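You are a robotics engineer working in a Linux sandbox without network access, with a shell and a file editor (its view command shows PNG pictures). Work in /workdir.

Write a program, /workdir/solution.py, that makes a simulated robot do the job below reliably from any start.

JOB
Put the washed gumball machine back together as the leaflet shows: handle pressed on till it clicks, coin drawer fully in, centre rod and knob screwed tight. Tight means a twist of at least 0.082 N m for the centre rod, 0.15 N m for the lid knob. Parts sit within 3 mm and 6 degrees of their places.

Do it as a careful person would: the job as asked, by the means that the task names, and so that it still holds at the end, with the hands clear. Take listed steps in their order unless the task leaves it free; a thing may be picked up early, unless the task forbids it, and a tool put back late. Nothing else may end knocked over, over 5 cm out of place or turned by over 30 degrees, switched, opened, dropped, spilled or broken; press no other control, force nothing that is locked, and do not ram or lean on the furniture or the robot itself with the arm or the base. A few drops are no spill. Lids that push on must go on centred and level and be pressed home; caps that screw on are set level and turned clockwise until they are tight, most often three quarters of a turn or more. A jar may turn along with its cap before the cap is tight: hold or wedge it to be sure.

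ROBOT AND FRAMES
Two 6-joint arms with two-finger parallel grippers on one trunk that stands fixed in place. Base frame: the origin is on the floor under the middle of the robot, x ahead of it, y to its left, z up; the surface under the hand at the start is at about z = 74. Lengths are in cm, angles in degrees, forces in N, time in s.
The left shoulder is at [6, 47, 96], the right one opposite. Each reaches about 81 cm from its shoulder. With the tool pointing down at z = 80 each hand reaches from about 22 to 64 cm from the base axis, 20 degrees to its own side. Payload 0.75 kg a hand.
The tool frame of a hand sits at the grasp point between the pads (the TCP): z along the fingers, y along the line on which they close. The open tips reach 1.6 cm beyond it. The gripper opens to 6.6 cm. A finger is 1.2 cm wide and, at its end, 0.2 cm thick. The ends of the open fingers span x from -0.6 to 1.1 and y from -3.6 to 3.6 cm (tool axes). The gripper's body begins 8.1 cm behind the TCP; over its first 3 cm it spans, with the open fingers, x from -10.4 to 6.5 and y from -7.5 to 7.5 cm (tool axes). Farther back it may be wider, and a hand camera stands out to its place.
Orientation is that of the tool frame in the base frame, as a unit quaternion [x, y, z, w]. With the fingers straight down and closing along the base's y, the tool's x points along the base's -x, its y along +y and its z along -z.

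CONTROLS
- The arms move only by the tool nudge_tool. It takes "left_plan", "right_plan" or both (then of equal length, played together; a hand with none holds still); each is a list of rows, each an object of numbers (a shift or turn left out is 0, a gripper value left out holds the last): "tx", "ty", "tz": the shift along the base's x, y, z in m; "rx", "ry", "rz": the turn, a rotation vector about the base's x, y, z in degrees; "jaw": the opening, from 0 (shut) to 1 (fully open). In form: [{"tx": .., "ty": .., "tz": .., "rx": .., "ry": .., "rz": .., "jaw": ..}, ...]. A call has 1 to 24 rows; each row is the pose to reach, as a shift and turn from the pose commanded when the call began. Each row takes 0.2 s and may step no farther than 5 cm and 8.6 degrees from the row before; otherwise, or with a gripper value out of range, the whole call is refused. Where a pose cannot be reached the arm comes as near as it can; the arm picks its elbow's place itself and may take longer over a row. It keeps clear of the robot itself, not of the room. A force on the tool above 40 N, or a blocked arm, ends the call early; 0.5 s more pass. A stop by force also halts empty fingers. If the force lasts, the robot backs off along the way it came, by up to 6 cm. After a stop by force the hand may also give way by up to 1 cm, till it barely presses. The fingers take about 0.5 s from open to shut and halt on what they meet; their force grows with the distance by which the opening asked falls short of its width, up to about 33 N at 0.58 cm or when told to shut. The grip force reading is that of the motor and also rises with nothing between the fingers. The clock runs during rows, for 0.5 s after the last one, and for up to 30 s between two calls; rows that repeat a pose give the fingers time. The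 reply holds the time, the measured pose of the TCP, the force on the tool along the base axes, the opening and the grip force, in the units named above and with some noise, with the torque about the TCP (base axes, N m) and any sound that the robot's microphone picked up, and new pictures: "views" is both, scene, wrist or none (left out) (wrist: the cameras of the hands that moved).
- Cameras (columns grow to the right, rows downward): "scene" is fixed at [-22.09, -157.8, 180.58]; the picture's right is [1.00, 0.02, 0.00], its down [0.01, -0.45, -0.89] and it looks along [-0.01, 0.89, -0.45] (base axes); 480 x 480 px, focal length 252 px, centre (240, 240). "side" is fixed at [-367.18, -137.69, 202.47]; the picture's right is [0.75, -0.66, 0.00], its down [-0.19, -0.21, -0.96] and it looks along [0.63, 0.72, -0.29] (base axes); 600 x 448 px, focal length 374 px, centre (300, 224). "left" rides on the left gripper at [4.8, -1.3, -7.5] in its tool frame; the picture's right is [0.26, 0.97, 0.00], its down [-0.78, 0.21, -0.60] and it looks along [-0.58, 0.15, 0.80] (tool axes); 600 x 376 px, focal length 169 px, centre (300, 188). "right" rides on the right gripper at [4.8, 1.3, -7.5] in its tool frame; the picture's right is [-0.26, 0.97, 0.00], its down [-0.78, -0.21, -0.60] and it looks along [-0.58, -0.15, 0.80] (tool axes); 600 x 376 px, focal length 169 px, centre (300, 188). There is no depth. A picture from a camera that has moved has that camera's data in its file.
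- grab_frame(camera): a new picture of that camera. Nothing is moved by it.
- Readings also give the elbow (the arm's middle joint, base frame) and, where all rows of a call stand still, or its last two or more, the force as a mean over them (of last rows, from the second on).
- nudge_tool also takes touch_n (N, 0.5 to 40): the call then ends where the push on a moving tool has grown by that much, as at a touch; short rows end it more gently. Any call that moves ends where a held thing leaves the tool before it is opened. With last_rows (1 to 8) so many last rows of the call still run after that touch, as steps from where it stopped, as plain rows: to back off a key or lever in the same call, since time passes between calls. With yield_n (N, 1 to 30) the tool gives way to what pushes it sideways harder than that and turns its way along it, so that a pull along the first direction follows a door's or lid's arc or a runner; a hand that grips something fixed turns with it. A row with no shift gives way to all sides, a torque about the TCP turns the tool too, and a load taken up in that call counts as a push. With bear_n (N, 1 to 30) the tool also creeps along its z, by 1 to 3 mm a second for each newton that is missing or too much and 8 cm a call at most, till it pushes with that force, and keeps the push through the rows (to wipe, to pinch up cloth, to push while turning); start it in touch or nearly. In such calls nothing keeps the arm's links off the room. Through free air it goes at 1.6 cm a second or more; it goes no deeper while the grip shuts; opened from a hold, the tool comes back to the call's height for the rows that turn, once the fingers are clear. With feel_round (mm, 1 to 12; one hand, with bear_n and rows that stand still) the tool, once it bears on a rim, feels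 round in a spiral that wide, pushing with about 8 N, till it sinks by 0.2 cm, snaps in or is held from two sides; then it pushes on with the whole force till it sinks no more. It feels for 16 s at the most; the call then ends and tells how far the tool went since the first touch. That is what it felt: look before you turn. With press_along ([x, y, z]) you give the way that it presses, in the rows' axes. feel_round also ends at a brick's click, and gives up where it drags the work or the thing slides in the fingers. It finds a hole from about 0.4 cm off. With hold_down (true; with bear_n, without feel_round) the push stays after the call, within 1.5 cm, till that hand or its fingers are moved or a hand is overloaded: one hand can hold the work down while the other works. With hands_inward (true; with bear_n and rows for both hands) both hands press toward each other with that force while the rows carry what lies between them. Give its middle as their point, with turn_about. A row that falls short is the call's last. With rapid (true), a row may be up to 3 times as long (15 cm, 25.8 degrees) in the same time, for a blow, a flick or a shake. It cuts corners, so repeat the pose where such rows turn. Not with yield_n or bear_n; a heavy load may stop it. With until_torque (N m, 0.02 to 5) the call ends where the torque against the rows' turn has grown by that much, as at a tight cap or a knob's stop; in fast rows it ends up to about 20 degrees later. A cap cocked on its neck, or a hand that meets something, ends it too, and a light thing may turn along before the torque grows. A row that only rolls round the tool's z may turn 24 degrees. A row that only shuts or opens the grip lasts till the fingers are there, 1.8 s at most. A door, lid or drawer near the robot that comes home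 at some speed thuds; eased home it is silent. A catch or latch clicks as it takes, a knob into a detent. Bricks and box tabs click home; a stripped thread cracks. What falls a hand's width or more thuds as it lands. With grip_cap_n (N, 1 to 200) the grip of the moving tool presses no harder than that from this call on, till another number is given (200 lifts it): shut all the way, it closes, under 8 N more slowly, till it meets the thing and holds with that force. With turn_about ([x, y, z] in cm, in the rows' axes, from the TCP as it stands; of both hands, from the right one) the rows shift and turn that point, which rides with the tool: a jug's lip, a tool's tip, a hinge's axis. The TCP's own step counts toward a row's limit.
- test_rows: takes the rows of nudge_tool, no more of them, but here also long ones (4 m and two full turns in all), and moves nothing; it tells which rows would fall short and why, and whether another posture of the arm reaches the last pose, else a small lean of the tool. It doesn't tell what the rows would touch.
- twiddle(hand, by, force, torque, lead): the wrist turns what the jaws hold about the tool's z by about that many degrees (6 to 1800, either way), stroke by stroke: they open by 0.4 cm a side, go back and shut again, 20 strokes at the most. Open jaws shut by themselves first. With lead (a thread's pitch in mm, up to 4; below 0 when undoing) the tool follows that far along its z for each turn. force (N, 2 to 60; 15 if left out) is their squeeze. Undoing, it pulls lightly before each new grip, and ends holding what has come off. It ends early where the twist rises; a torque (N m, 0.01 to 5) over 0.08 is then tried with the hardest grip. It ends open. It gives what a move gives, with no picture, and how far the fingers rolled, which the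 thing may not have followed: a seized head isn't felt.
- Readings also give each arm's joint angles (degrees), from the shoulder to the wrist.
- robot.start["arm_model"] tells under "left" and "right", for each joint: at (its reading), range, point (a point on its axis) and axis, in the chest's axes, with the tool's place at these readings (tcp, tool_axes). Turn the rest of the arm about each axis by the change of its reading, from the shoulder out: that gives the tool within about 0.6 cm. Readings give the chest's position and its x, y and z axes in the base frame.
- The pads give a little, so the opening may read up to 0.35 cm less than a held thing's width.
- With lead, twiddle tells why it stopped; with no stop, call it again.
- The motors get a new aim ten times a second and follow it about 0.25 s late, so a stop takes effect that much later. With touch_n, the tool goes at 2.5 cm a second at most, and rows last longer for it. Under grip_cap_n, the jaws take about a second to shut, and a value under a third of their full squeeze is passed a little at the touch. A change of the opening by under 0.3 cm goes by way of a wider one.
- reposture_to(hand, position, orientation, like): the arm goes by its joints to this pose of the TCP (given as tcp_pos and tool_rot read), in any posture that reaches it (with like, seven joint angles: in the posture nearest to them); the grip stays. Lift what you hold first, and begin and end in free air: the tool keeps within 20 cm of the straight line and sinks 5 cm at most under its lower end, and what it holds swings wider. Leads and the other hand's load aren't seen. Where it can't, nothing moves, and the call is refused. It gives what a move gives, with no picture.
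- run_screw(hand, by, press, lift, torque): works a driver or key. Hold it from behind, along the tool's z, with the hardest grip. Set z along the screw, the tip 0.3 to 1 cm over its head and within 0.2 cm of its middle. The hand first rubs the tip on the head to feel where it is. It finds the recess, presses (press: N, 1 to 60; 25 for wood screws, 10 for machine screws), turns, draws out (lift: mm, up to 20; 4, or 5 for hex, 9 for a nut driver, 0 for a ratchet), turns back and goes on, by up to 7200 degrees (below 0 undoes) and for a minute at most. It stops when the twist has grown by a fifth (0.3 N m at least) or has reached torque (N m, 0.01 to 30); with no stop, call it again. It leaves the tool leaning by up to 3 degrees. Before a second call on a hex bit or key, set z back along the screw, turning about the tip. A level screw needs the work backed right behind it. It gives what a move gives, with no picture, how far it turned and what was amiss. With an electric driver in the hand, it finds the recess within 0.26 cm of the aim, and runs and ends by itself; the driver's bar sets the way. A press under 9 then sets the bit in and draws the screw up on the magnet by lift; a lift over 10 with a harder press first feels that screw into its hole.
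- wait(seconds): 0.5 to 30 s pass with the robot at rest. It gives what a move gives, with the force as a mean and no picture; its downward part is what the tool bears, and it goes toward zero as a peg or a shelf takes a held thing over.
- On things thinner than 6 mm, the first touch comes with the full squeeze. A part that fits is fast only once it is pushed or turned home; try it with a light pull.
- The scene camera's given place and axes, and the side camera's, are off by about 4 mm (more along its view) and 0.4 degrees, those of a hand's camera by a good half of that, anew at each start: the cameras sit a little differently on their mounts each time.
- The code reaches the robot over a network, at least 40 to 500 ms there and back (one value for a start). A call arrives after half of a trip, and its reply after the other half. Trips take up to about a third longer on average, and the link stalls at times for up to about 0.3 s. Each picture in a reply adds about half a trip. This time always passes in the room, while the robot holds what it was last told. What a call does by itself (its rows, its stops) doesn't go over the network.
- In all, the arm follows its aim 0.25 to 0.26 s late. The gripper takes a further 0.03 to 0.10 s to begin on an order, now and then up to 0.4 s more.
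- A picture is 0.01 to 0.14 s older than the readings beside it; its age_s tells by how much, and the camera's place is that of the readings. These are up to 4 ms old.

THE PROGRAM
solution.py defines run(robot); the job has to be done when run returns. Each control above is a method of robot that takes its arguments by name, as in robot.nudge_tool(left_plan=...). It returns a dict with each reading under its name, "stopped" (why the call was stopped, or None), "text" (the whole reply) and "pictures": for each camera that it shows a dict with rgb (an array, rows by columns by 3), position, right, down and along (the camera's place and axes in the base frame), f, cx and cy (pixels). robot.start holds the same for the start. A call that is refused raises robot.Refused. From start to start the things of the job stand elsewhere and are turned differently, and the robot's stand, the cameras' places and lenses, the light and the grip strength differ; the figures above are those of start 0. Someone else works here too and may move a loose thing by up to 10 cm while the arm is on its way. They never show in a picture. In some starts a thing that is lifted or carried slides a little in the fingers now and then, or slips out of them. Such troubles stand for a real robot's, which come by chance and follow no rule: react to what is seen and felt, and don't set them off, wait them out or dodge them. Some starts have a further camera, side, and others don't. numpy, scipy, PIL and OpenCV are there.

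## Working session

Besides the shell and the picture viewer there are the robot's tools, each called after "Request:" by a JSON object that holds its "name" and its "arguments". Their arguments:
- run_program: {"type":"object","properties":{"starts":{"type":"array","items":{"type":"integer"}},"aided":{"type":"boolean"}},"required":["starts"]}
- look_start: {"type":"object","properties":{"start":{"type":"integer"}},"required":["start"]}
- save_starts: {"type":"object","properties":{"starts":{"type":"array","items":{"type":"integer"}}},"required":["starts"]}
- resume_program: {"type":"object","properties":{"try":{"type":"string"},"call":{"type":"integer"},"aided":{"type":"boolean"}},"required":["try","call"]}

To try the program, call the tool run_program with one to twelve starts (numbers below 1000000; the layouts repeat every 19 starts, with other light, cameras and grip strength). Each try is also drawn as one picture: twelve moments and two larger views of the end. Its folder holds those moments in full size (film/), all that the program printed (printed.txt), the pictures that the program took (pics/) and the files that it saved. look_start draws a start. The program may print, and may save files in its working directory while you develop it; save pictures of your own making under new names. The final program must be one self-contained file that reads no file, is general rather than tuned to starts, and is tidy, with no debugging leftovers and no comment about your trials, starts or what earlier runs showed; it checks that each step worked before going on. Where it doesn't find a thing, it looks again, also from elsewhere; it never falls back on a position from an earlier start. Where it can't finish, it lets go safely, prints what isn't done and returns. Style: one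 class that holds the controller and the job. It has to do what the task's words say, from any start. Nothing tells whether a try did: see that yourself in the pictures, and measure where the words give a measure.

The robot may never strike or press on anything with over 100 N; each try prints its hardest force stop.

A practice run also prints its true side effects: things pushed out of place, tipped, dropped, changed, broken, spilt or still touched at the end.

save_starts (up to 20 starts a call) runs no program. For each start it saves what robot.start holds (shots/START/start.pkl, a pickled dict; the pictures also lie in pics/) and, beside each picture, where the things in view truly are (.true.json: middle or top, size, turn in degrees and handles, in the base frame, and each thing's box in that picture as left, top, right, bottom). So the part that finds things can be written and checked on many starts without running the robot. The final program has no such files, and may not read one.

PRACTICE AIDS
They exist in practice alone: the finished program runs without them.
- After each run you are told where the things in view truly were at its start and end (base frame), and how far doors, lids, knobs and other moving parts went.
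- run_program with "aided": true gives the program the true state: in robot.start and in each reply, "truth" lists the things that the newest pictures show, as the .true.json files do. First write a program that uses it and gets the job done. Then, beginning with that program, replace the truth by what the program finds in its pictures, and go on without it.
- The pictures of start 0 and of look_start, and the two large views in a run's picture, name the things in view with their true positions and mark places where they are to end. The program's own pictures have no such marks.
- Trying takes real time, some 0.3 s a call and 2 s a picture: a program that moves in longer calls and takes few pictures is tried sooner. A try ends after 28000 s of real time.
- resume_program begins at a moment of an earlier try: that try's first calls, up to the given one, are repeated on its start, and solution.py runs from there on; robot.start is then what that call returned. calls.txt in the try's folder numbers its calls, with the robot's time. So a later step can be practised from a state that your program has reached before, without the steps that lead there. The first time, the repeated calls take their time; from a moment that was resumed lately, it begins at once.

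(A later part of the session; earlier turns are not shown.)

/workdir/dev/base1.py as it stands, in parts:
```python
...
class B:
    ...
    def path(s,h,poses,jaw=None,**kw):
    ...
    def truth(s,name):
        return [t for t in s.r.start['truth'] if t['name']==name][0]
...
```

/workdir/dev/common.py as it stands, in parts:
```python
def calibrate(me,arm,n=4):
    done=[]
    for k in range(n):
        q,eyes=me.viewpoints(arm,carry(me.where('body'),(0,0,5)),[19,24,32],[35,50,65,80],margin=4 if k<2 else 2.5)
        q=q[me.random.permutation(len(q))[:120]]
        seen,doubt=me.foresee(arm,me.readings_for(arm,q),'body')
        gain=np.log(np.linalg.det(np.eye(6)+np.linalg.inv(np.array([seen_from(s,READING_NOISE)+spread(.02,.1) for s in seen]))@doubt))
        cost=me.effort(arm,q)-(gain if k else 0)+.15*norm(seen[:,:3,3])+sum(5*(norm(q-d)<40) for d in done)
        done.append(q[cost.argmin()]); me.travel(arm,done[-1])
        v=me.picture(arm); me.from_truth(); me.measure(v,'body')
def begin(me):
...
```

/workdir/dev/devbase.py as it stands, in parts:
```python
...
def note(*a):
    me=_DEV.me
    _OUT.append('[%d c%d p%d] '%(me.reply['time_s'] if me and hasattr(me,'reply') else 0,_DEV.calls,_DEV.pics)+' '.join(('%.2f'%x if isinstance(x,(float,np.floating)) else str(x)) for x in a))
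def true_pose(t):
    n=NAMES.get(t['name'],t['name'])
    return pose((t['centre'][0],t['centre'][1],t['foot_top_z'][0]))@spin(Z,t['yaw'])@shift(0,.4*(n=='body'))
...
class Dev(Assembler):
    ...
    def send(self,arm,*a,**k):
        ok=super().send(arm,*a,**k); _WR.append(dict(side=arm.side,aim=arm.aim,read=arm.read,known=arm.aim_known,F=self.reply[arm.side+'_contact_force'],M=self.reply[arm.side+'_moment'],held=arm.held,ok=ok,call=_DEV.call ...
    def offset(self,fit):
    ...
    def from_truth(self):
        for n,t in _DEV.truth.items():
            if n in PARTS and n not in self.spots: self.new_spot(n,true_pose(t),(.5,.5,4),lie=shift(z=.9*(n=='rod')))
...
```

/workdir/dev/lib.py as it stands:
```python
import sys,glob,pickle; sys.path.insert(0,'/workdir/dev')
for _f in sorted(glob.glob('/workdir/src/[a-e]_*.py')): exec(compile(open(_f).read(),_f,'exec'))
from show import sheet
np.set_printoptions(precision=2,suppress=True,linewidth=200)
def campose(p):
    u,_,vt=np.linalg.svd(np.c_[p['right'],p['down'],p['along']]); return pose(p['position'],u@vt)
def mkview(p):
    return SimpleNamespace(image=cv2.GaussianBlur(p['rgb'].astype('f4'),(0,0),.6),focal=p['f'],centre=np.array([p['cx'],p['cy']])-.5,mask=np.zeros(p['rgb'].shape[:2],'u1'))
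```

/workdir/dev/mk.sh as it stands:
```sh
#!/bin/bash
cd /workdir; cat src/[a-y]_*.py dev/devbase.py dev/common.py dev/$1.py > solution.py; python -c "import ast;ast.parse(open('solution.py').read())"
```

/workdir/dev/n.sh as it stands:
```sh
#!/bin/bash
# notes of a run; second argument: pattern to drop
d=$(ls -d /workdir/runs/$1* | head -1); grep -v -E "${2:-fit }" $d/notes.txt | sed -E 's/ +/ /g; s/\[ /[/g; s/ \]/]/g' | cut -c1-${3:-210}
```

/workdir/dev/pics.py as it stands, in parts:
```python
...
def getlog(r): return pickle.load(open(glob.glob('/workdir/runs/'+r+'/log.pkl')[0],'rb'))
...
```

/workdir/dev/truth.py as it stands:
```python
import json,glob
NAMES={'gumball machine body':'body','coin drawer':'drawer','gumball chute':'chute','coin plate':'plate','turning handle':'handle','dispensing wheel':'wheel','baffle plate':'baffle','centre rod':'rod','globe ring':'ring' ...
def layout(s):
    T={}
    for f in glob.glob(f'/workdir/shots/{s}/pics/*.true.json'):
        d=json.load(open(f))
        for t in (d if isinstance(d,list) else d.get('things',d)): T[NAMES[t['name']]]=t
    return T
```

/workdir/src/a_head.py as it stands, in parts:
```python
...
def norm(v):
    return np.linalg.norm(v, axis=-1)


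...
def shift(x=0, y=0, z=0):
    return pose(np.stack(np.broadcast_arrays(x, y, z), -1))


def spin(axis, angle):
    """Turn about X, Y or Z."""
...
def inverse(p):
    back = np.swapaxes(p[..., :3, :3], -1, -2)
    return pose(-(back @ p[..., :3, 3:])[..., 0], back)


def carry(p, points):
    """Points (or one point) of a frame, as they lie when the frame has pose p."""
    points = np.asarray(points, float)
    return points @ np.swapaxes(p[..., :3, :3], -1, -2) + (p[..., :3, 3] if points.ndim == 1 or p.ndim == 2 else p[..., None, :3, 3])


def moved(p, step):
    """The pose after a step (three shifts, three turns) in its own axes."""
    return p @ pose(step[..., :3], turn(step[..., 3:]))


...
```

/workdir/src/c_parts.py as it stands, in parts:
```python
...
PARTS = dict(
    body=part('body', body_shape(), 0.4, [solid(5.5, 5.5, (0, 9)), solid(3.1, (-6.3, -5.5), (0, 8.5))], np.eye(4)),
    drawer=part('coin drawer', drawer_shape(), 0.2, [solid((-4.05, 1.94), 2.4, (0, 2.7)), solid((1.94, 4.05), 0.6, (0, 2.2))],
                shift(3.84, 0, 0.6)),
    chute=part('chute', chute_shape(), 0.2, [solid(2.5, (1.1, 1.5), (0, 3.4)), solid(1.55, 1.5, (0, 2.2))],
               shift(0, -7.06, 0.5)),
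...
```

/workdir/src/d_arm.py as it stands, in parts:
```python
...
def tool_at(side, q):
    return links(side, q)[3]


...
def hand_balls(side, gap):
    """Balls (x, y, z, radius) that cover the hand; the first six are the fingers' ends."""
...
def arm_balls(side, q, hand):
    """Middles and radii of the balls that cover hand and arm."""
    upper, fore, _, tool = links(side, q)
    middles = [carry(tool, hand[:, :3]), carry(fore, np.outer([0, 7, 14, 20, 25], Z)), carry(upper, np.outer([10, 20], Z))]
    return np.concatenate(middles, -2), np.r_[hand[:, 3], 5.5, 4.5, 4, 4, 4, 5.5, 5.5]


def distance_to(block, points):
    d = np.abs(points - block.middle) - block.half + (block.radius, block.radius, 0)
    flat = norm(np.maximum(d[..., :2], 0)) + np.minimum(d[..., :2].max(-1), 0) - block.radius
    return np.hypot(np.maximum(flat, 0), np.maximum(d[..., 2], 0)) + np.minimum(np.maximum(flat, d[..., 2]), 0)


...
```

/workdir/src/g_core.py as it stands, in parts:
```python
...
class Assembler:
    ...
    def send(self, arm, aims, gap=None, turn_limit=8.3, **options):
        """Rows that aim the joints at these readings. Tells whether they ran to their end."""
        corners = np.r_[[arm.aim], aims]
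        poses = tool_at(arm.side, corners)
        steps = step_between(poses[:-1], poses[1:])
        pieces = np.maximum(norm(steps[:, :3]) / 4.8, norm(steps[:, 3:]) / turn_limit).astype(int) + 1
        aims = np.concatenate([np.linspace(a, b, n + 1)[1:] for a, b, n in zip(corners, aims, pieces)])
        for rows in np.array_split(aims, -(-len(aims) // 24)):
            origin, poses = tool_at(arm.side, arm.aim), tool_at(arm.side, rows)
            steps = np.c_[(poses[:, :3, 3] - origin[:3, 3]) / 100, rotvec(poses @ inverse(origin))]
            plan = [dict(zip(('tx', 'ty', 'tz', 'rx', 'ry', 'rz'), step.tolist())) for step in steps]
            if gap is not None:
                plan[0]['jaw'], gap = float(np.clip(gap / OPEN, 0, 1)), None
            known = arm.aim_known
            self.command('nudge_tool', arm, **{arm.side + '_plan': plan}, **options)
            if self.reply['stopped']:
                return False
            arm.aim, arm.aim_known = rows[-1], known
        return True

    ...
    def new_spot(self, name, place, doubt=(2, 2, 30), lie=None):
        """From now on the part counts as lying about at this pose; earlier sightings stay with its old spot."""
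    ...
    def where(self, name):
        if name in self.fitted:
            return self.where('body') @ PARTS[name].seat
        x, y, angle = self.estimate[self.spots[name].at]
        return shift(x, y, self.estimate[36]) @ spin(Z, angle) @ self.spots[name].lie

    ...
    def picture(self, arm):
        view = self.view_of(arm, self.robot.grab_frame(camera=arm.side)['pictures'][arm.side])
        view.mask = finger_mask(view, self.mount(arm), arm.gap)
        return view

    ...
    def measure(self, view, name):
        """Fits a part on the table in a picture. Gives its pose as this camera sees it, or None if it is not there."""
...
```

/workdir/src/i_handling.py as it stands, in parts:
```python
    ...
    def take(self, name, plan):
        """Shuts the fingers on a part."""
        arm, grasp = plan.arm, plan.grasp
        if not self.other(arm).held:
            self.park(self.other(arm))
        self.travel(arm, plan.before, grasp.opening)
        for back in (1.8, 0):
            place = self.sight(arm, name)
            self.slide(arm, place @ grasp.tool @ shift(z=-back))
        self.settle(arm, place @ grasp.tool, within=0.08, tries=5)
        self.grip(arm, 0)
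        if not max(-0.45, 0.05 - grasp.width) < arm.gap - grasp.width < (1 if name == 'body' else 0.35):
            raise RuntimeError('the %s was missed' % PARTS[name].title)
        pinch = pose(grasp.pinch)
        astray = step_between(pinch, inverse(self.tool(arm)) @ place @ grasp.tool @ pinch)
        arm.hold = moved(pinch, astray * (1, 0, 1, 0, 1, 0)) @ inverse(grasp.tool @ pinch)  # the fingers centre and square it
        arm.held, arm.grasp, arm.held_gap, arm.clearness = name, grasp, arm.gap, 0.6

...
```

View /workdir/runs/023_start4/film.png

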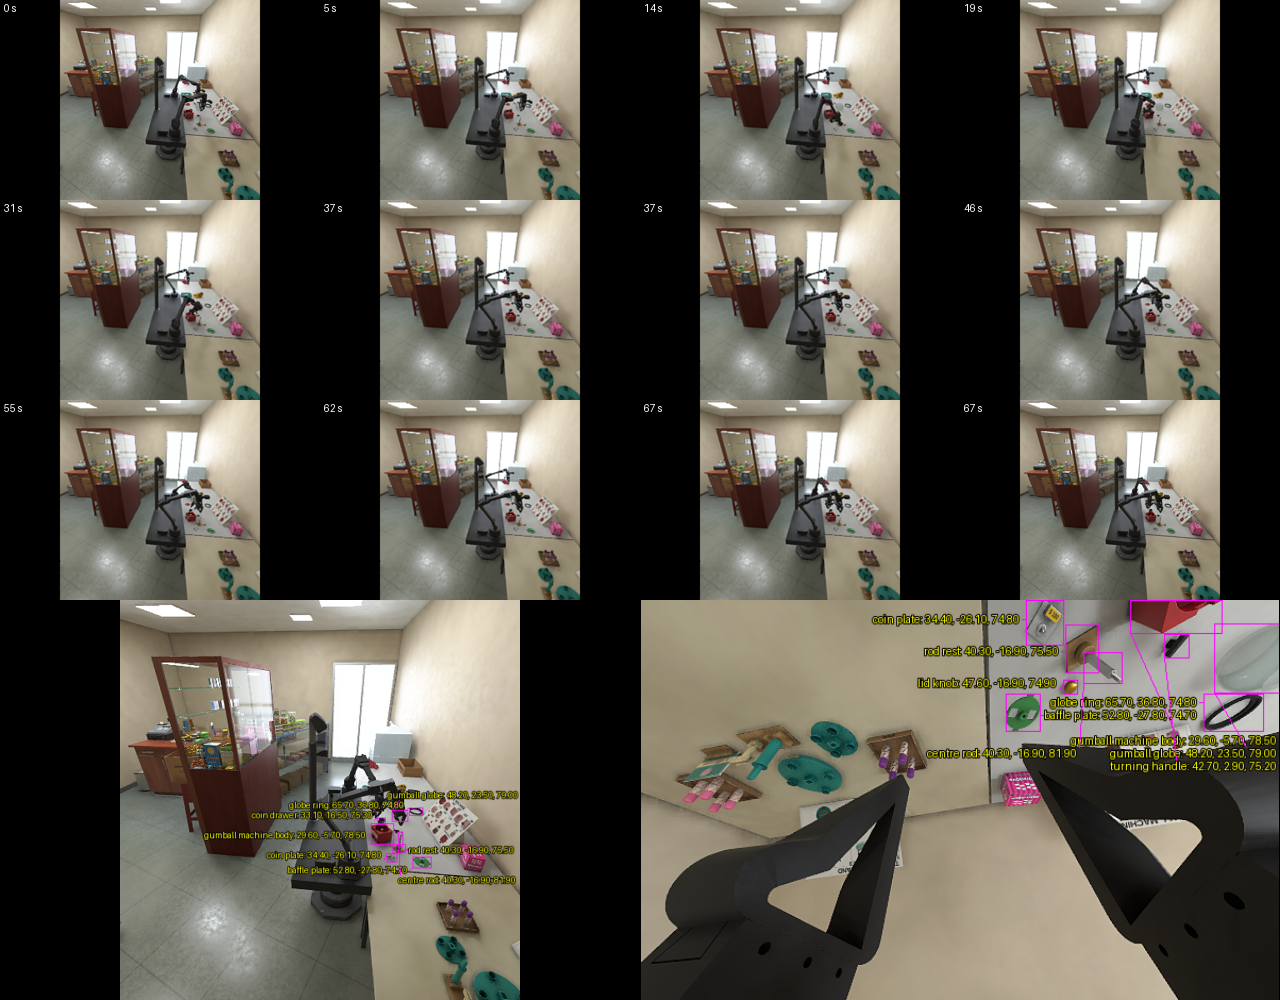

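```bash
cd /workdir; cat > /tmp/c.py <<'E'
exec(open('/workdir/dev/pics.py').read().split("if __name__")[0])
D=getlog('023_start4'); L=D['log']; a,b=L[2]['read'],L[3]['read']; print(a,b)
B=shift(27.2,.5,74)@spin(Z,-161)@shift(0,.4)
for t in np.linspace(0,1,11):
    q=a+t*(b-a); m,r=arm_balls('right',q,hand_balls('right',6.6)); d=np.min([distance_to(s,carry(inverse(B),m)) for s in PARTS['body'].solids],0)-r; T=tool_at('right',q)
    print(round(t,1),T[:3,3].round(0),T[:3,2].round(1),d.min().round(1),d.argmin())
for w in D['wr'][:6]: print(w['call'],w['F'],(w['aim']-w['read']).round(1))
E
OMP_NUM_THREADS=1 python /tmp/c.py
```

```text
[ 98.94  35.46  86.75 -55.83  76.5  -76.28] [  44.35   27.05   99.08   50.16   55.21 -124.19]
0.0 [15.  1. 89.] [ 0.8  0.  -0.6] 6.9 1
0.1 [17. -2. 87.] [ 0.7 -0.1 -0.7] 3.7 1
0.2 [18. -4. 85.] [ 0.5 -0.2 -0.8] 2.3 1
0.3 [19. -6. 83.] [ 0.4 -0.2 -0.9] 2.1 3
0.4 [20. -7. 82.] [ 0.2 -0.2 -1. ] 1.4 5
0.5 [20. -7. 82.] [-0.  -0.2 -1. ] 0.5 5
0.6 [21. -7. 82.] [-0.2 -0.1 -1. ] -0.5 5
0.7 [22. -7. 83.] [-0.3  0.1 -1. ] -1.1 3
0.8 [24. -6. 84.] [-0.4  0.2 -0.9] -0.5 1
0.9 [27. -6. 85.] [-0.4  0.4 -0.8] 1.2 1
1.0 [30. -6. 87.] [-0.3  0.6 -0.8] 2.6 0
2 [-2.0, -0.6, -5.1] [-0.4  0.2 -0.9 -0.   0.1 -0.4]
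4 [10.2, 16.1, 1.5] [ 0.1 -1.7 -0.1 -0.  -0.4  0.1]
6 [0.1, 0.2, -0.2] [ 0.1 -0.7 -0.4  0.1  0.3  0.3]
9 [0.8, -4.3, -1.5] [ 0.1 -1.5 -0.  -0.2  0.1  0.3]
11 [8.9, 6.3, 0.6] [-0.1 -1.5  0.1  0.3  0.1  0. ]
14 [-1.6, -0.3, -2.0] [-0.4 -0.3 -0.3  0.4 -0.3 -0.3]
```

```bash
cd /workdir; cat > /tmp/e.py <<'E'
import sys; sys.path.insert(0,'/workdir/dev'); from sub import *
sub('src/g_core.py',"""        pieces = np.maximum(norm(steps[:, :3]) / 4.8, norm(steps[:, 3:]) / turn_limit).astype(int) + 1
""","""        turns = np.maximum(norm(steps[:, 3:]), np.abs(np.diff(corners, axis=0)).max(1))
        pieces = np.maximum(norm(steps[:, :3]) / 4.8, turns / turn_limit).astype(int) + 1
""")
sub('src/i_handling.py',"""        arm.hold = moved(pinch, astray * (1, 0, 1, 0, 1, 0)) @ inverse(grasp.tool @ pinch)  # the fingers centre and square it
""","""        if name != 'body':
            astray *= (1, 0, 1, 0, 1, 0)  # the fingers centre and square a light part
        arm.hold = moved(pinch, astray) @ inverse(grasp.tool @ pinch)
""")
sub('dev/devbase.py',"ok=super().send(arm,*a,**k); _WR.append(dict(side=arm.side,","ok=super().send(arm,*a,**k); _WR.append(dict(side=arm.side,rows=np.array(a[0],'f4'),")
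sub('dev/common.py',"v=me.picture(arm); me.from_truth(); me.measure(v,'body')","""v=me.picture(arm); me.from_truth(); t=_DEV.now.get('body')
        if t and norm((true_pose(t)-me.where('body'))[:2,3])>2.5: note('MOVED body'); me.new_spot('body',true_pose(t),(.5,.5,4))
        me.measure(v,'body')""")
E
python /tmp/e.py; dev/mk.sh x7; OMP_NUM_THREADS=1 python - <<'E'
exec(open('/workdir/dev/truth.py').read())
for n in range(19):
    T=layout(n); b=T['body']; print(n,b['centre'][:2],b['yaw'],'rod',T['rod']['centre'][:2] if 'rod' in T else None)
E
```

```text
0 [43.9, -4.8] -8.0 rod [47.3, -26.9]
1 [40.5, 5.6] -139.0 rod [62.7, -7.6]
2 [52.5, -7.6] 176.0 rod [53.4, -20.3]
3 [58.3, -2.9] 112.0 rod [47.2, -18.8]
4 [27.2, 0.5] -161.0 rod [40.3, -16.9]
5 [45.8, -15.0] -55.0 rod [66.4, -22.1]
6 [47.1, -11.0] -65.0 rod [55.3, -28.4]
7 [64.7, -9.7] 76.0 rod [61.5, -22.5]
8 [52.4, -10.8] -97.0 rod [74.6, -20.3]
9 [51.8, -14.8] 20.0 rod [37.9, -22.3]
10 [39.9, -12.9] -1.0 rod [53.1, -20.1]
11 [43.6, -10.3] -146.0 rod [58.0, -19.2]
12 [63.7, -18.8] 71.0 rod [59.3, -34.2]
13 [46.5, -11.4] -42.0 rod [53.7, -40.7]
14 [42.5, -9.7] 106.0 rod [64.8, -18.2]
15 [52.9, -18.4] -155.0 rod [56.2, -31.0]
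16 [33.0, 9.8] -84.0 rod [43.3, -25.8]
17 [67.2, -11.8] 47.0 rod [61.2, -35.0]
18 [63.0, -9.7] 97.0 rod [52.8, -26.8]
```

Request:
{"name": "run_program", "arguments": {"starts": [4,9,6,3], "aided": true}}

```text
start 4: the program ran to its end; ended at 932 s after 573 calls; force stops 0; side effects: none; picture: runs/024_start4/film.png
truly, at the start (base frame, cm): gumball machine body middle [27.2, 0.5, 78.5], turned -161.0 degrees; coin drawer middle [33.1, 16.5, 75.3], turned 70.0 degrees; gumball chute middle [44.2, 41.3, 75.7], turned 118.0 degrees; coin plate middle [34.4, -26.1, 74.8], turned 55.0 degrees; dispensing wheel middle [38.9, 55.2, 75.0], turned -83.0 degrees; baffle plate middle [52.8, -27.8, 74.7], turned 163.0 degrees; globe ring middle [65.7, 36.8, 74.8], turned -76.0 degrees; gumball globe middle [48.2, 23.5, 79.0], turned 57.0 degrees; globe lid middle [30.5, 38.3, 75.1], turned -163.0 degrees; turning handle middle [42.7, 2.9, 75.2], turned 167.0 degrees; centre rod middle [40.3, -16.9, 81.9], turned -69.0 degrees; lid knob middle [47.6, -16.9, 74.9], turned -110.0 degrees; rod rest middle [40.3, -16.9, 75.5], turned -69.0 degrees; leaflet middle [78.4, 6.1, 87.3], turned -86.0 degrees
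truly, at the end (base frame, cm): gumball machine body middle [30.5, -3.4, 78.5], turned 178.0 degrees; coin drawer middle [33.1, 16.5, 75.3], turned 70.0 degrees; gumball chute middle [44.2, 41.3, 75.7], turned 118.0 degrees; coin plate middle [34.4, -26.1, 74.8], turned 55.0 degrees; dispensing wheel middle [30.4, -3.8, 81.2], turned 58.0 degrees; baffle plate middle [30.5, -3.7, 82.9], turned 178.0 degrees; globe ring middle [30.5, -3.8, 83.4], turned -147.0 degrees; gumball globe middle [30.4, -3.8, 88.3], turned 57.0 degrees; globe lid middle [30.4, -3.7, 93.7], turned -50.0 degrees; turning handle middle [42.7, 2.9, 75.2], turned 167.0 degrees; centre rod middle [30.5, -3.8, 88.6], turned 133.0 degrees; lid knob middle [30.5, -3.8, 96.0], turned -158.0 degrees; rod rest middle [40.3, -17.0, 75.5], turned -69.0 degrees

start 9: the program ran to its end; ended at 607 s after 335 calls; force stops 0; side effects: gum globe is still touched; picture: runs/024_start9/film.png
truly, at the start (base frame, cm): gumball machine body middle [51.8, -14.8, 78.5], turned 20.0 degrees; coin drawer middle [30.9, -14.7, 75.3], turned 174.0 degrees; gumball chute middle [36.0, 2.1, 75.7], turned -116.0 degrees; coin plate middle [39.4, -49.0, 74.8], turned -129.0 degrees; dispensing wheel middle [29.0, 13.2, 75.0], turned -31.0 degrees; baffle plate middle [27.5, -39.3, 74.7], turned 106.0 degrees; globe ring middle [57.0, 18.4, 74.8], turned -18.0 degrees; gumball globe middle [58.8, 0.9, 79.0], turned 92.0 degrees; globe lid middle [36.7, 27.5, 75.1], turned -97.0 degrees; turning handle middle [27.3, -0.1, 75.2], turned 73.0 degrees; centre rod middle [37.9, -22.3, 81.9], turned -85.0 degrees; lid knob middle [51.4, -34.1, 74.9], turned 64.0 degrees; rod rest middle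 [37.9, -22.3, 75.5], turned -85.0 degrees
truly, at the end (base frame, cm): gumball machine body middle [37.6, -4.9, 78.5], turned 37.0 degrees; coin drawer middle [30.9, -14.7, 75.3], turned 174.0 degrees; gumball chute middle [41.5, -35.6, 75.7], turned 80.0 degrees; coin plate middle [39.4, -49.0, 74.8], turned -129.0 degrees; dispensing wheel middle [37.4, -4.6, 81.2], turned 38.0 degrees; baffle plate middle [37.4, -4.6, 83.0], turned 38.0 degrees; globe ring middle [37.5, -4.7, 83.5], turned -40.0 degrees; gumball globe middle [37.3, -4.8, 88.9], turned 58.0 degrees; globe lid middle [36.7, 27.5, 75.1], turned -97.0 degrees; centre rod middle [37.4, -4.6, 88.6], turned 167.0 degrees; lid knob middle [51.4, -34.1, 74.9], turned 64.0 degrees; rod rest middle [37.9, -22.3, 75.5], turned -86.0 degrees
EXC RuntimeError('the globe is not in the hand as it was')

start 6: the program ran to its end; ended at 880 s after 464 calls; force stops 0; side effects: gum knob on the floor; picture: runs/024_start6/film.png
truly, at the start (base frame, cm): gumball machine body middle [47.1, -11.0, 78.5], turned -65.0 degrees; coin drawer middle [69.5, -30.7, 75.3], turned -117.0 degrees; gumball chute middle [34.0, -12.7, 75.7], turned -85.0 degrees; coin plate middle [60.4, -19.3, 74.8], turned -10.0 degrees; dispensing wheel middle [38.8, 7.0, 75.0], turned -7.0 degrees; baffle plate middle [43.2, -42.2, 74.7], turned 164.0 degrees; globe ring middle [55.4, 32.0, 74.8], turned -165.0 degrees; gumball globe middle [61.3, 13.0, 79.0], turned 155.0 degrees; globe lid middle [36.9, 26.1, 75.1], turned -109.0 degrees; turning handle middle [46.7, -28.3, 75.2], turned -150.0 degrees; centre rod middle [55.3, -28.4, 81.9], turned -77.0 degrees; lid knob middle [38.0, -25.4, 74.9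], turned 124.0 degrees; rod rest middle [55.3, -28.4, 75.5], turned -77.0 degrees
truly, at the end (base frame, cm): gumball machine body middle [43.3, -7.8, 78.5], turned -89.0 degrees; coin drawer middle [69.5, -30.7, 75.3], turned -117.0 degrees; gumball chute middle [34.0, -12.7, 75.7], turned -85.0 degrees; coin plate middle [60.4, -19.3, 74.8], turned -10.0 degrees; globe ring middle [43.6, -7.7, 83.4], turned 109.0 degrees; gumball globe middle [43.6, -7.7, 88.9], turned 107.0 degrees; globe lid middle [43.8, -7.7, 94.8], turned 145.0 degrees; turning handle middle [46.7, -28.3, 75.2], turned -150.0 degrees; centre rod middle [43.7, -7.7, 88.6], turned -20.0 degrees; rod rest middle [55.1, -28.5, 75.5], turned -77.0 degrees; folded teal t-shirt middle [42.1, 54.0, 77.1], turned -89.0 degrees; folded teal t-shirt middle [42.0, 53.2, 75.0], turned -91.0 degrees
EXC RuntimeError('the lid knob slipped out of the fingers')

start 3: the program ran to its end; ended at 337 s after 158 calls; force stops 6, the hardest at 40 N; side effects: none; picture: runs/024_start3/film.png
truly, at the start (base frame, cm): gumball machine body middle [58.3, -2.9, 78.5], turned 112.0 degrees; coin drawer middle [28.8, -11.1, 75.3], turned -115.0 degrees; gumball chute middle [45.0, 11.5, 75.7], turned -28.0 degrees; coin plate middle [28.5, 6.0, 74.8], turned 90.0 degrees; dispensing wheel middle [33.1, 16.6, 75.0], turned 86.0 degrees; baffle plate middle [49.2, -32.0, 74.7], turned 53.0 degrees; globe ring middle [60.1, 39.3, 74.8], turned 108.0 degrees; gumball globe middle [58.5, 16.1, 79.0], turned 136.0 degrees; globe lid middle [35.2, 34.7, 75.1], turned -46.0 degrees; turning handle middle [37.1, -13.6, 75.2], turned -69.0 degrees; centre rod middle [47.2, -18.8, 81.9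], turned -100.0 degrees; lid knob middle [34.3, -26.8, 74.9], turned -132.0 degrees; rod rest middle [47.2, -18.8, 75.5], turned -100.0 degrees
truly, at the end (base frame, cm): gumball machine body middle [57.1, -3.4, 78.5], turned 114.0 degrees; coin drawer middle [28.8, -11.1, 75.3], turned -115.0 degrees; gumball chute middle [45.0, 11.5, 75.7], turned -28.0 degrees; dispensing wheel middle [56.7, -3.5, 81.2], turned -7.0 degrees; baffle plate middle [56.7, -3.4, 82.9], turned -66.0 degrees; globe ring middle [60.1, 39.3, 74.8], turned 108.0 degrees; gumball globe middle [58.5, 16.1, 79.0], turned 136.0 degrees; globe lid middle [35.2, 34.7, 75.1], turned -46.0 degrees; turning handle middle [37.1, -13.6, 75.2], turned -69.0 degrees; centre rod middle [34.8, 7.5, 74.6], turned 6.0 degrees; lid knob middle [34.3, -26.8, 74.9], turned -132.0 degrees; rod rest middle [44.4, -14.6, 75.5], turned -103.0 degrees
EXC RuntimeError('the centre rod is not where it was')
```

```bash
cd /workdir; dev/n.sh 024_start4 'fit |offset' 190 | sed -n '1,200p' | awk 'NR<=8 || /stroke|step|TRUE|at |truth|CHECK|<|TROUB/' | tail -n 110
```

```text
[100 c46 p13] truth body [30.1, -2.8, 78.5] yaw -177.00 tilt 0 [74.0, 83.0]
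[133 c61 p18] wheel left 0.52 gap 2.67 hold [-0.02 -0.02 0.03 -0.16 0.43 0.27]
[157 c79 p21] at -0.20 rel [-0.01 0.09 0.04] [0.2 -0.1 0.1] F [-2. 10. 1.] hold [-0. 0. -0. -0. -0. 0.]
[157 c79 p21] TRUE wheel in body [0.02 -0. 7.2] yaw -119.00 tilt 0 body [30.1, -2.8, 78.5] -177.00 0
[161 c82 p22] TRUE wheel in body [-0.08 0. 7.2] yaw -119.00 tilt 0 body [30.1, -2.8, 78.5] -177.00 0
[161 c82 p22] CHECKPOINT wheel call 82
[199 c101 p27] baffle right 0.35 gap 2.09 hold [-0.02 0.03 0. 0.26 0.07 -0.12]
[213 c112 p29] at -0.20 rel [-0.07 -0.09 0.03] [-0.2 0.3 0.1] F [2. 7. -1.] hold [-0. -0. 0. -0. 0. -0.]
[213 c112 p29] TRUE baffle in body [-0.08 -0.1 9.] yaw 0.00 tilt 0 body [30.1, -2.8, 78.5] -177.00 0
[217 c115 p30] TRUE baffle in body [-0.08 -0.1 8.9] yaw 0.00 tilt 0 body [30.1, -2.8, 78.5] -177.00 0
[217 c115 p30] CHECKPOINT baffle call 115
[251 c138 p37] at 0.75 rel [0.01 0.08 0.76] [-0. 0.1 -0.2] F [10. 14. -7.] hold [0. -0. 0. 0. 0. 0.]
[251 c138 p37] TRUE rod in body [-0.08 0. 15.3] yaw -180.00 tilt 0 body [30.1, -2.8, 78.5] -177.00 0
[252 c140 p38] at 0.45 rel [0.07 0.03 0.56] [0.1 -0.1 0.1] F [-4. -9. 4.] hold [0. -0. 0. 0. 0. 0.]
[252 c140 p38] TRUE rod in body [-0.08 0. 15.1] yaw -179.00 tilt 0 body [30.1, -2.8, 78.5] -177.00 0
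[269 c148 p39] stroke 313.13 M 0.045 sd 0.021 q6 159.51 lag 0.60 gap 1.09 F [2. 4. 6.] yaw 50.00 [82.1, 96.0] body -177.00 0 rod 50.00 z 93.15
[293 c162 p41] stroke 613.25 M 0.075 sd 0.018 q6 160.00 lag 0.19 gap 1.09 F [-4. -8. -0.] yaw 109.00 [82.0, 96.0] body -177.00 0 rod 109.00 z 92.89
[320 c176 p43] stroke 912.27 M 0.073 sd 0.006 q6 159.28 lag 0.71 gap 1.12 F [3. 5. 6.] yaw 170.00 [81.9, 95.9] body -177.00 0 rod 170.00 z 92.62
[349 c192 p45] stroke 1211.99 M 0.051 sd 0.021 q6 159.82 lag 0.17 gap 1.10 F [-2. -4. 3.] yaw -131.00 [81.8, 95.8] body -177.00 0 rod -131.00 z 92.33
[378 c208 p47] stroke 1511.78 M 0.023 sd 0.017 q6 159.73 lag 0.30 gap 1.11 F [4. 8. 8.] yaw -71.00 [81.7, 95.7] body -177.00 0 rod -71.00 z 92.17
[403 c221 p49] stroke 1811.35 M 0.079 sd 0.009 q6 159.72 lag 0.35 gap 1.09 F [1. 2. 4.] yaw -11.00 [81.6, 95.6] body -177.00 0 rod -11.00 z 92.07
[423 c232 p50] <nudge_tool> stopped in row 7 (right hand): the torque grew by the amount asked; the commanded pose is now the measured one
[430 c238 p51] stroke 2014.54 M 0.028 sd 0.022 q6 63.93 lag 0.31 gap 1.09 F [-2. -2. -1.] yaw 145.00 [81.6, 95.6] body -178.00 0 rod 145.00 z 92.17
[449 c252 p52] step M 0.089 sd 0.017 q6 -114.38 lag 0.72 gap 1.08 F [5. 9. 17.] z 92.45
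[455 c258 p53] step M 0.078 sd 0.022 q6 -112.09 lag 0.43 gap 1.09 F [7. 11. 19.] yaw 145.00 [81.6, 95.6] body -178.00 0 rod 145.00 z 92.42
[461 c263 p53] step M 0.160 sd 0.025 q6 -110.39 lag 0.73 gap 1.09 F [0. -2. 13.] z 92.40
[467 c268 p53] step M 0.175 sd 0.043 q6 -108.71 lag 1.05 gap 1.09 F [4. 6. 14.] z 92.39
[472 c273 p53] step M 0.170 sd 0.030 q6 -106.31 lag 0.65 gap 1.13 F [3. 3. 13.] z 92.41
[478 c279 p54] step M 0.184 sd 0.032 q6 -104.07 lag 0.42 gap 1.12 F [1. 1. 12.] yaw 142.00 [81.6, 95.6] body -178.00 0 rod 142.00 z 92.40
[484 c284 p54] step M 0.211 sd 0.025 q6 -102.49 lag 0.83 gap 1.13 F [-2. -3. 10.] z 92.36
[490 c289 p54] step M 0.191 sd 0.034 q6 -100.42 lag 0.77 gap 1.13 F [-0. -2. 12.] z 92.37
[496 c294 p54] step M 0.135 sd 0.013 q6 -98.20 lag 0.55 gap 1.13 F [2. 2. 16.] z 92.36
[501 c300 p55] step M 0.190 sd 0.025 q6 -96.58 lag 0.92 gap 1.14 F [0. -2. 11.] yaw 139.00 [81.6, 95.6] body -178.00 0 rod 139.00 z 92.36
[508 c305 p55] step M 0.142 sd 0.018 q6 -90.01 lag 0.36 gap 1.17 F [2. 2. 14.] z 92.38
[515 c310 p55] step M 0.101 sd 0.029 q6 -84.17 lag 0.51 gap 1.15 F [-4. -10. 8.] z 92.33
[522 c315 p55] step M 0.105 sd 0.029 q6 -78.10 lag 0.45 gap 1.11 F [2. 0. 14.] z 92.30
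[528 c321 p56] step M 0.002 sd 0.032 q6 -72.02 lag 0.36 gap 1.08 F [3. -1. 16.] yaw 138.00 [81.6, 95.6] body -178.00 0 rod 138.00 z 92.30
[534 c325 p57] TRUE rod in body [0.01 -0. 14.6] yaw -44.00 tilt 0 body [30.2, -2.8, 78.5] -178.00 0
[534 c325 p57] CHECKPOINT rod call 325
[579 c348 p63] at 3 rel [-0.07 0.08 3.15] [-0.1 -0.1 -0.3] F [3. -6. -3.] hold [0. -0. -0. -0. -0. 0.]
[579 c348 p63] TRUE ring in body [0.01 -0. 12.6] yaw 36.00 tilt 1 body [30.2, -2.8, 78.5] -178.00 0
[583 c350 p64] at 0.70 rel [0.11 0.06 0.79] [-0.2 -0.3 -0.5] F [-4. 7. -2.] hold [0. 0. -0. -0.1 0.2 -0.]
[583 c350 p64] TRUE ring in body [0.11 -0. 10.3] yaw 36.00 tilt 1 body [30.2, -2.8, 78.5] -178.00 0
[585 c352 p65] at -0.30 rel [0.02 0.03 0.05] [0.2 -0. -0.1] F [-0. 1. -2.] hold [0. 0. -0. -0.1 0.2 -0.]
[585 c352 p65] TRUE ring in body [0.01 -0. 9.5] yaw 36.00 tilt 1 body [30.2, -2.8, 78.5] -178.00 0
[589 c355 p66] TRUE ring in body [0.01 -0. 9.4] yaw 36.00 tilt 0 body [30.2, -2.8, 78.5] -178.00 0
[589 c355 p66] truth ring [30.2, -3.2, 83.4] yaw -142.00 tilt 0 [82.6, 84.2]
[589 c355 p66] CHECKPOINT ring call 355
[622 c372 p72] at 3 rel [0.1 -0.04 3.01] [0.1 -0.1 0.3] F [-3. 8. 2.] hold [-0. 0. -0. -0. -0. -0.]
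[622 c372 p72] TRUE globe in body [0.11 -0. 17.4] yaw -119.00 tilt 1 body [30.2, -2.8, 78.5] -178.00 0
[625 c374 p73] at 1 rel [-0.09 -0.01 1.14] [0.1 0.1 -0.1] F [1. -1. -3.] hold [-0. 0. -0. -0. -0. 0.]
[625 c374 p73] TRUE globe in body [-0.09 0. 15.5] yaw -119.00 tilt 1 body [30.2, -2.8, 78.5] -178.00 0
[628 c376 p74] at 0 rel [0.02 0.06 0.22] [0.1 0.2 0.2] F [-5. 12. 2.] hold [-0. 0. -0. -0. -0. -0.]
[628 c376 p74] TRUE globe in body [0.02 0.1 14.7] yaw -119.00 tilt 1 body [30.2, -2.8, 78.5] -178.00 0
[631 c378 p75] at -0.50 rel [0.02 0.13 -0.15] [0.4 -0.1 -0.1] F [2. -2. -2.] hold [-0. 0. -0. -0. -0. 0.]
[631 c378 p75] TRUE globe in body [0.02 0.1 14.3] yaw -119.00 tilt 0 body [30.2, -2.8, 78.5] -178.00 0
[635 c381 p76] TRUE globe in body [0.02 0.1 14.3] yaw -119.00 tilt 0 body [30.2, -2.8, 78.5] -178.00 0
[635 c381 p76] truth globe [30.2, -3.3, 88.3] yaw 63.00 tilt 0 [83.3, 93.3]
[635 c381 p76] CHECKPOINT globe call 381
[665 c397 p82] at 2.60 rel [-0.14 0.06 2.86] [0.3 0.2 0.3] F [-6. 12. 2.] hold [0. -0. 0. -0. 0. -0.]
[665 c397 p82] TRUE lid in body [-0.19 0.01 22.6] yaw -180.00 tilt 1 body [30.2, -2.8, 78.5] -178.00 0
[668 c399 p83] at 1.90 rel [-0.05 0. 1.87] [0.3 0.3 -0.5] F [-5. 17. 2.] hold [0. -0. 0. -0. 0. -0.]
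[668 c399 p83] TRUE lid in body [-0.09 0. 21.6] yaw -180.00 tilt 0 body [30.2, -2.8, 78.5] -178.00 0
[671 c401 p84] at 1.20 rel [-0.07 0.01 1.41] [0.5 0. 0.4] F [-4. 14. 4.] hold [0. -0. 0. -0. 0. -0.]
[671 c401 p84] TRUE lid in body [-0.08 0.1 21.1] yaw -180.00 tilt 1 body [30.2, -2.8, 78.5] -178.00 0
[674 c403 p85] at 0.50 rel [-0. 0.06 0.72] [0.4 0.2 -0.5] F [-1. 3. -0.] hold [0. -0. 0. -0. 0. 0.]
[674 c403 p85] TRUE lid in body [-0.08 0.1 20.4] yaw -180.00 tilt 0 body [30.2, -2.8, 78.5] -178.00 0
[677 c405 p86] at 0 rel [-0.04 0.03 0.17] [0.2 0.2 -0.] F [3. -4. -4.] hold [0. -0. 0. -0. 0. 0.]
[677 c405 p86] TRUE lid in body [-0.08 0.1 19.9] yaw -180.00 tilt 0 body [30.2, -2.8, 78.5] -178.00 0
[679 c407 p87] at -0.50 rel [0.01 0.08 0.01] [0.5 0.3 0.5] F [4. -8. -3.] hold [0. 0. 0. -0. 0. 0.]
[679 c407 p87] TRUE lid in body [-0.08 0.1 19.8] yaw -180.00 tilt 0 body [30.2, -2.8, 78.5] -178.00 0
[683 c410 p88] TRUE lid in body [-0.08 0.1 19.7] yaw -180.00 tilt 0 body [30.2, -2.8, 78.5] -178.00 0
[683 c410 p88] truth lid [30.3, -3.3, 93.7] yaw 2.00 tilt 0 [92.6, 94.9]
[683 c410 p88] CHECKPOINT lid call 410
[727 c432 p94] at 1 rel [0.14 0.07 0.88] [0.1 -0.1 -0.1] F [5. 8. -7.] hold [-0. -0. -0. 0. -0. -0.]
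[727 c432 p94] TRUE knob in body [0.02 0.2 22.7] yaw -98.00 tilt 2 body [30.2, -2.8, 78.5] -178.00 0
[729 c434 p95] at 0.70 rel [-0.11 0.05 0.91] [-0.2 0.2 -0.2] F [1. 2. -2.] hold [0. -0. -0. 0. 0. 0.]
[729 c434 p95] TRUE knob in body [-0.28 0.21 22.7] yaw -99.00 tilt 2 body [30.2, -2.8, 78.5] -178.00 0
[732 c436 p96] at 0.40 rel [-0.11 0.04 0.68] [-0.4 0.3 -0.] F [4. 8. -4.] hold [0. -0. -0. 0. 0. 0.]
[732 c436 p96] TRUE knob in body [-0.28 0.11 22.5] yaw -98.00 tilt 2 body [30.2, -2.8, 78.5] -178.00 0
[734 c438 p97] at 0.10 rel [-0.1 0.03 0.67] [-0.7 0.4 -0.1] F [-11. -16. 11.] hold [0. -0. -0. 0. 0. 0.]
[734 c438 p97] TRUE knob in body [-0.28 0.11 22.5] yaw -98.00 tilt 2 body [30.2, -2.8, 78.5] -178.00 0
[753 c446 p98] stroke 302.66 M 0.037 sd 0.048 q6 159.90 lag 0.04 gap 2.47 F [-8. -13. -2.] yaw 142.00 [95.3, 97.1] body -178.00 0 rod 138.00 z 97.25
[784 c461 p100] stroke 601.91 M 0.058 sd 0.013 q6 159.69 lag 0.25 gap 2.49 F [5. 7. 6.] yaw -159.00 [95.2, 97.0] body -177.00 0 rod 138.00 z 97.03
[814 c476 p102] stroke 901.17 M 0.047 sd 0.017 q6 159.82 lag 0.21 gap 2.40 F [4. 5. 6.] yaw -100.00 [95.1, 96.9] body -177.00 0 rod 138.00 z 96.68
[826 c483 p103] <nudge_tool> stopped in row 5 (right hand): the torque grew by the amount asked; the commanded pose is now the measured one
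[833 c489 p104] stroke 929.17 M 0.020 sd 0.020 q6 -112.17 lag 0.06 gap 2.51 F [4. 8. 0.] yaw -114.00 [95.1, 96.9] body -177.00 0 rod 138.00 z 96.53
[847 c500 p105] step M 0.190 sd 0.026 q6 -110.97 lag 0.78 gap 2.54 F [8. 12. 15.] z 96.55
[853 c506 p106] step M 0.240 sd 0.026 q6 -109.38 lag 1.18 gap 2.54 F [9. 19. 18.] yaw -115.00 [95.1, 96.9] body -177.00 0 rod 138.00 z 96.55
[859 c511 p106] step M 0.207 sd 0.022 q6 -107.27 lag 1.08 gap 2.54 F [0. 2. 10.] z 96.54
[864 c516 p106] step M 0.249 sd 0.013 q6 -105.32 lag 1.12 gap 2.54 F [0. 0. 9.] z 96.53
[870 c521 p106] step M 0.265 sd 0.015 q6 -103.39 lag 1.19 gap 2.54 F [2. 4. 10.] z 96.53
[876 c527 p107] step M 0.192 sd 0.012 q6 -101.08 lag 0.88 gap 2.54 F [6. 9. 14.] yaw -123.00 [95.1, 96.9] body -178.00 0 rod 138.00 z 96.54
[882 c532 p107] step M 0.245 sd 0.014 q6 -99.41 lag 1.21 gap 2.54 F [9. 14. 16.] z 96.53
[888 c537 p107] step M 0.200 sd 0.009 q6 -97.12 lag 0.93 gap 2.54 F [2. 2. 9.] z 96.53
[893 c542 p107] step M 0.213 sd 0.033 q6 -95.20 lag 1.00 gap 2.54 F [2. 4. 8.] z 96.52
[899 c548 p108] step M 0.209 sd 0.006 q6 -93.12 lag 0.93 gap 2.54 F [1. 1. 8.] yaw -131.00 [95.1, 96.9] body -178.00 0 rod 138.00 z 96.52
[906 c553 p108] step M 0.174 sd 0.021 q6 -86.68 lag 0.48 gap 2.54 F [-1. -1. 6.] z 96.51
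[913 c558 p108] step M 0.126 sd 0.022 q6 -80.68 lag 0.49 gap 2.54 F [4. 4. 8.] z 96.49
[919 c563 p108] step M 0.219 sd 0.025 q6 -75.19 lag 0.99 gap 2.54 F [4. 3. 9.] z 96.46
[926 c569 p109] step M 0.230 sd 0.025 q6 -69.07 lag 0.88 gap 2.54 F [3. 0. 7.] yaw -158.00 [95.1, 96.9] body 178.00 0 rod 133.00 z 96.44
[931 c573 p110] truth knob [30.5, -3.8, 96.0] yaw -158.00 tilt 0 [95.1, 96.9]
[931 c573 p110] truth lid [30.4, -3.7, 93.7] yaw -50.00 tilt 0 [92.6, 94.9]
[931 c573 p110] truth rod [30.5, -3.8, 88.6] yaw 133.00 tilt 0 [81.6, 95.6]
[931 c573 p110] truth globe [30.4, -3.8, 88.3] yaw 57.00 tilt 0 [83.3, 93.3]
[931 c573 p110] truth ring [30.5, -3.8, 83.4] yaw -147.00 tilt 0 [82.6, 84.2]
```

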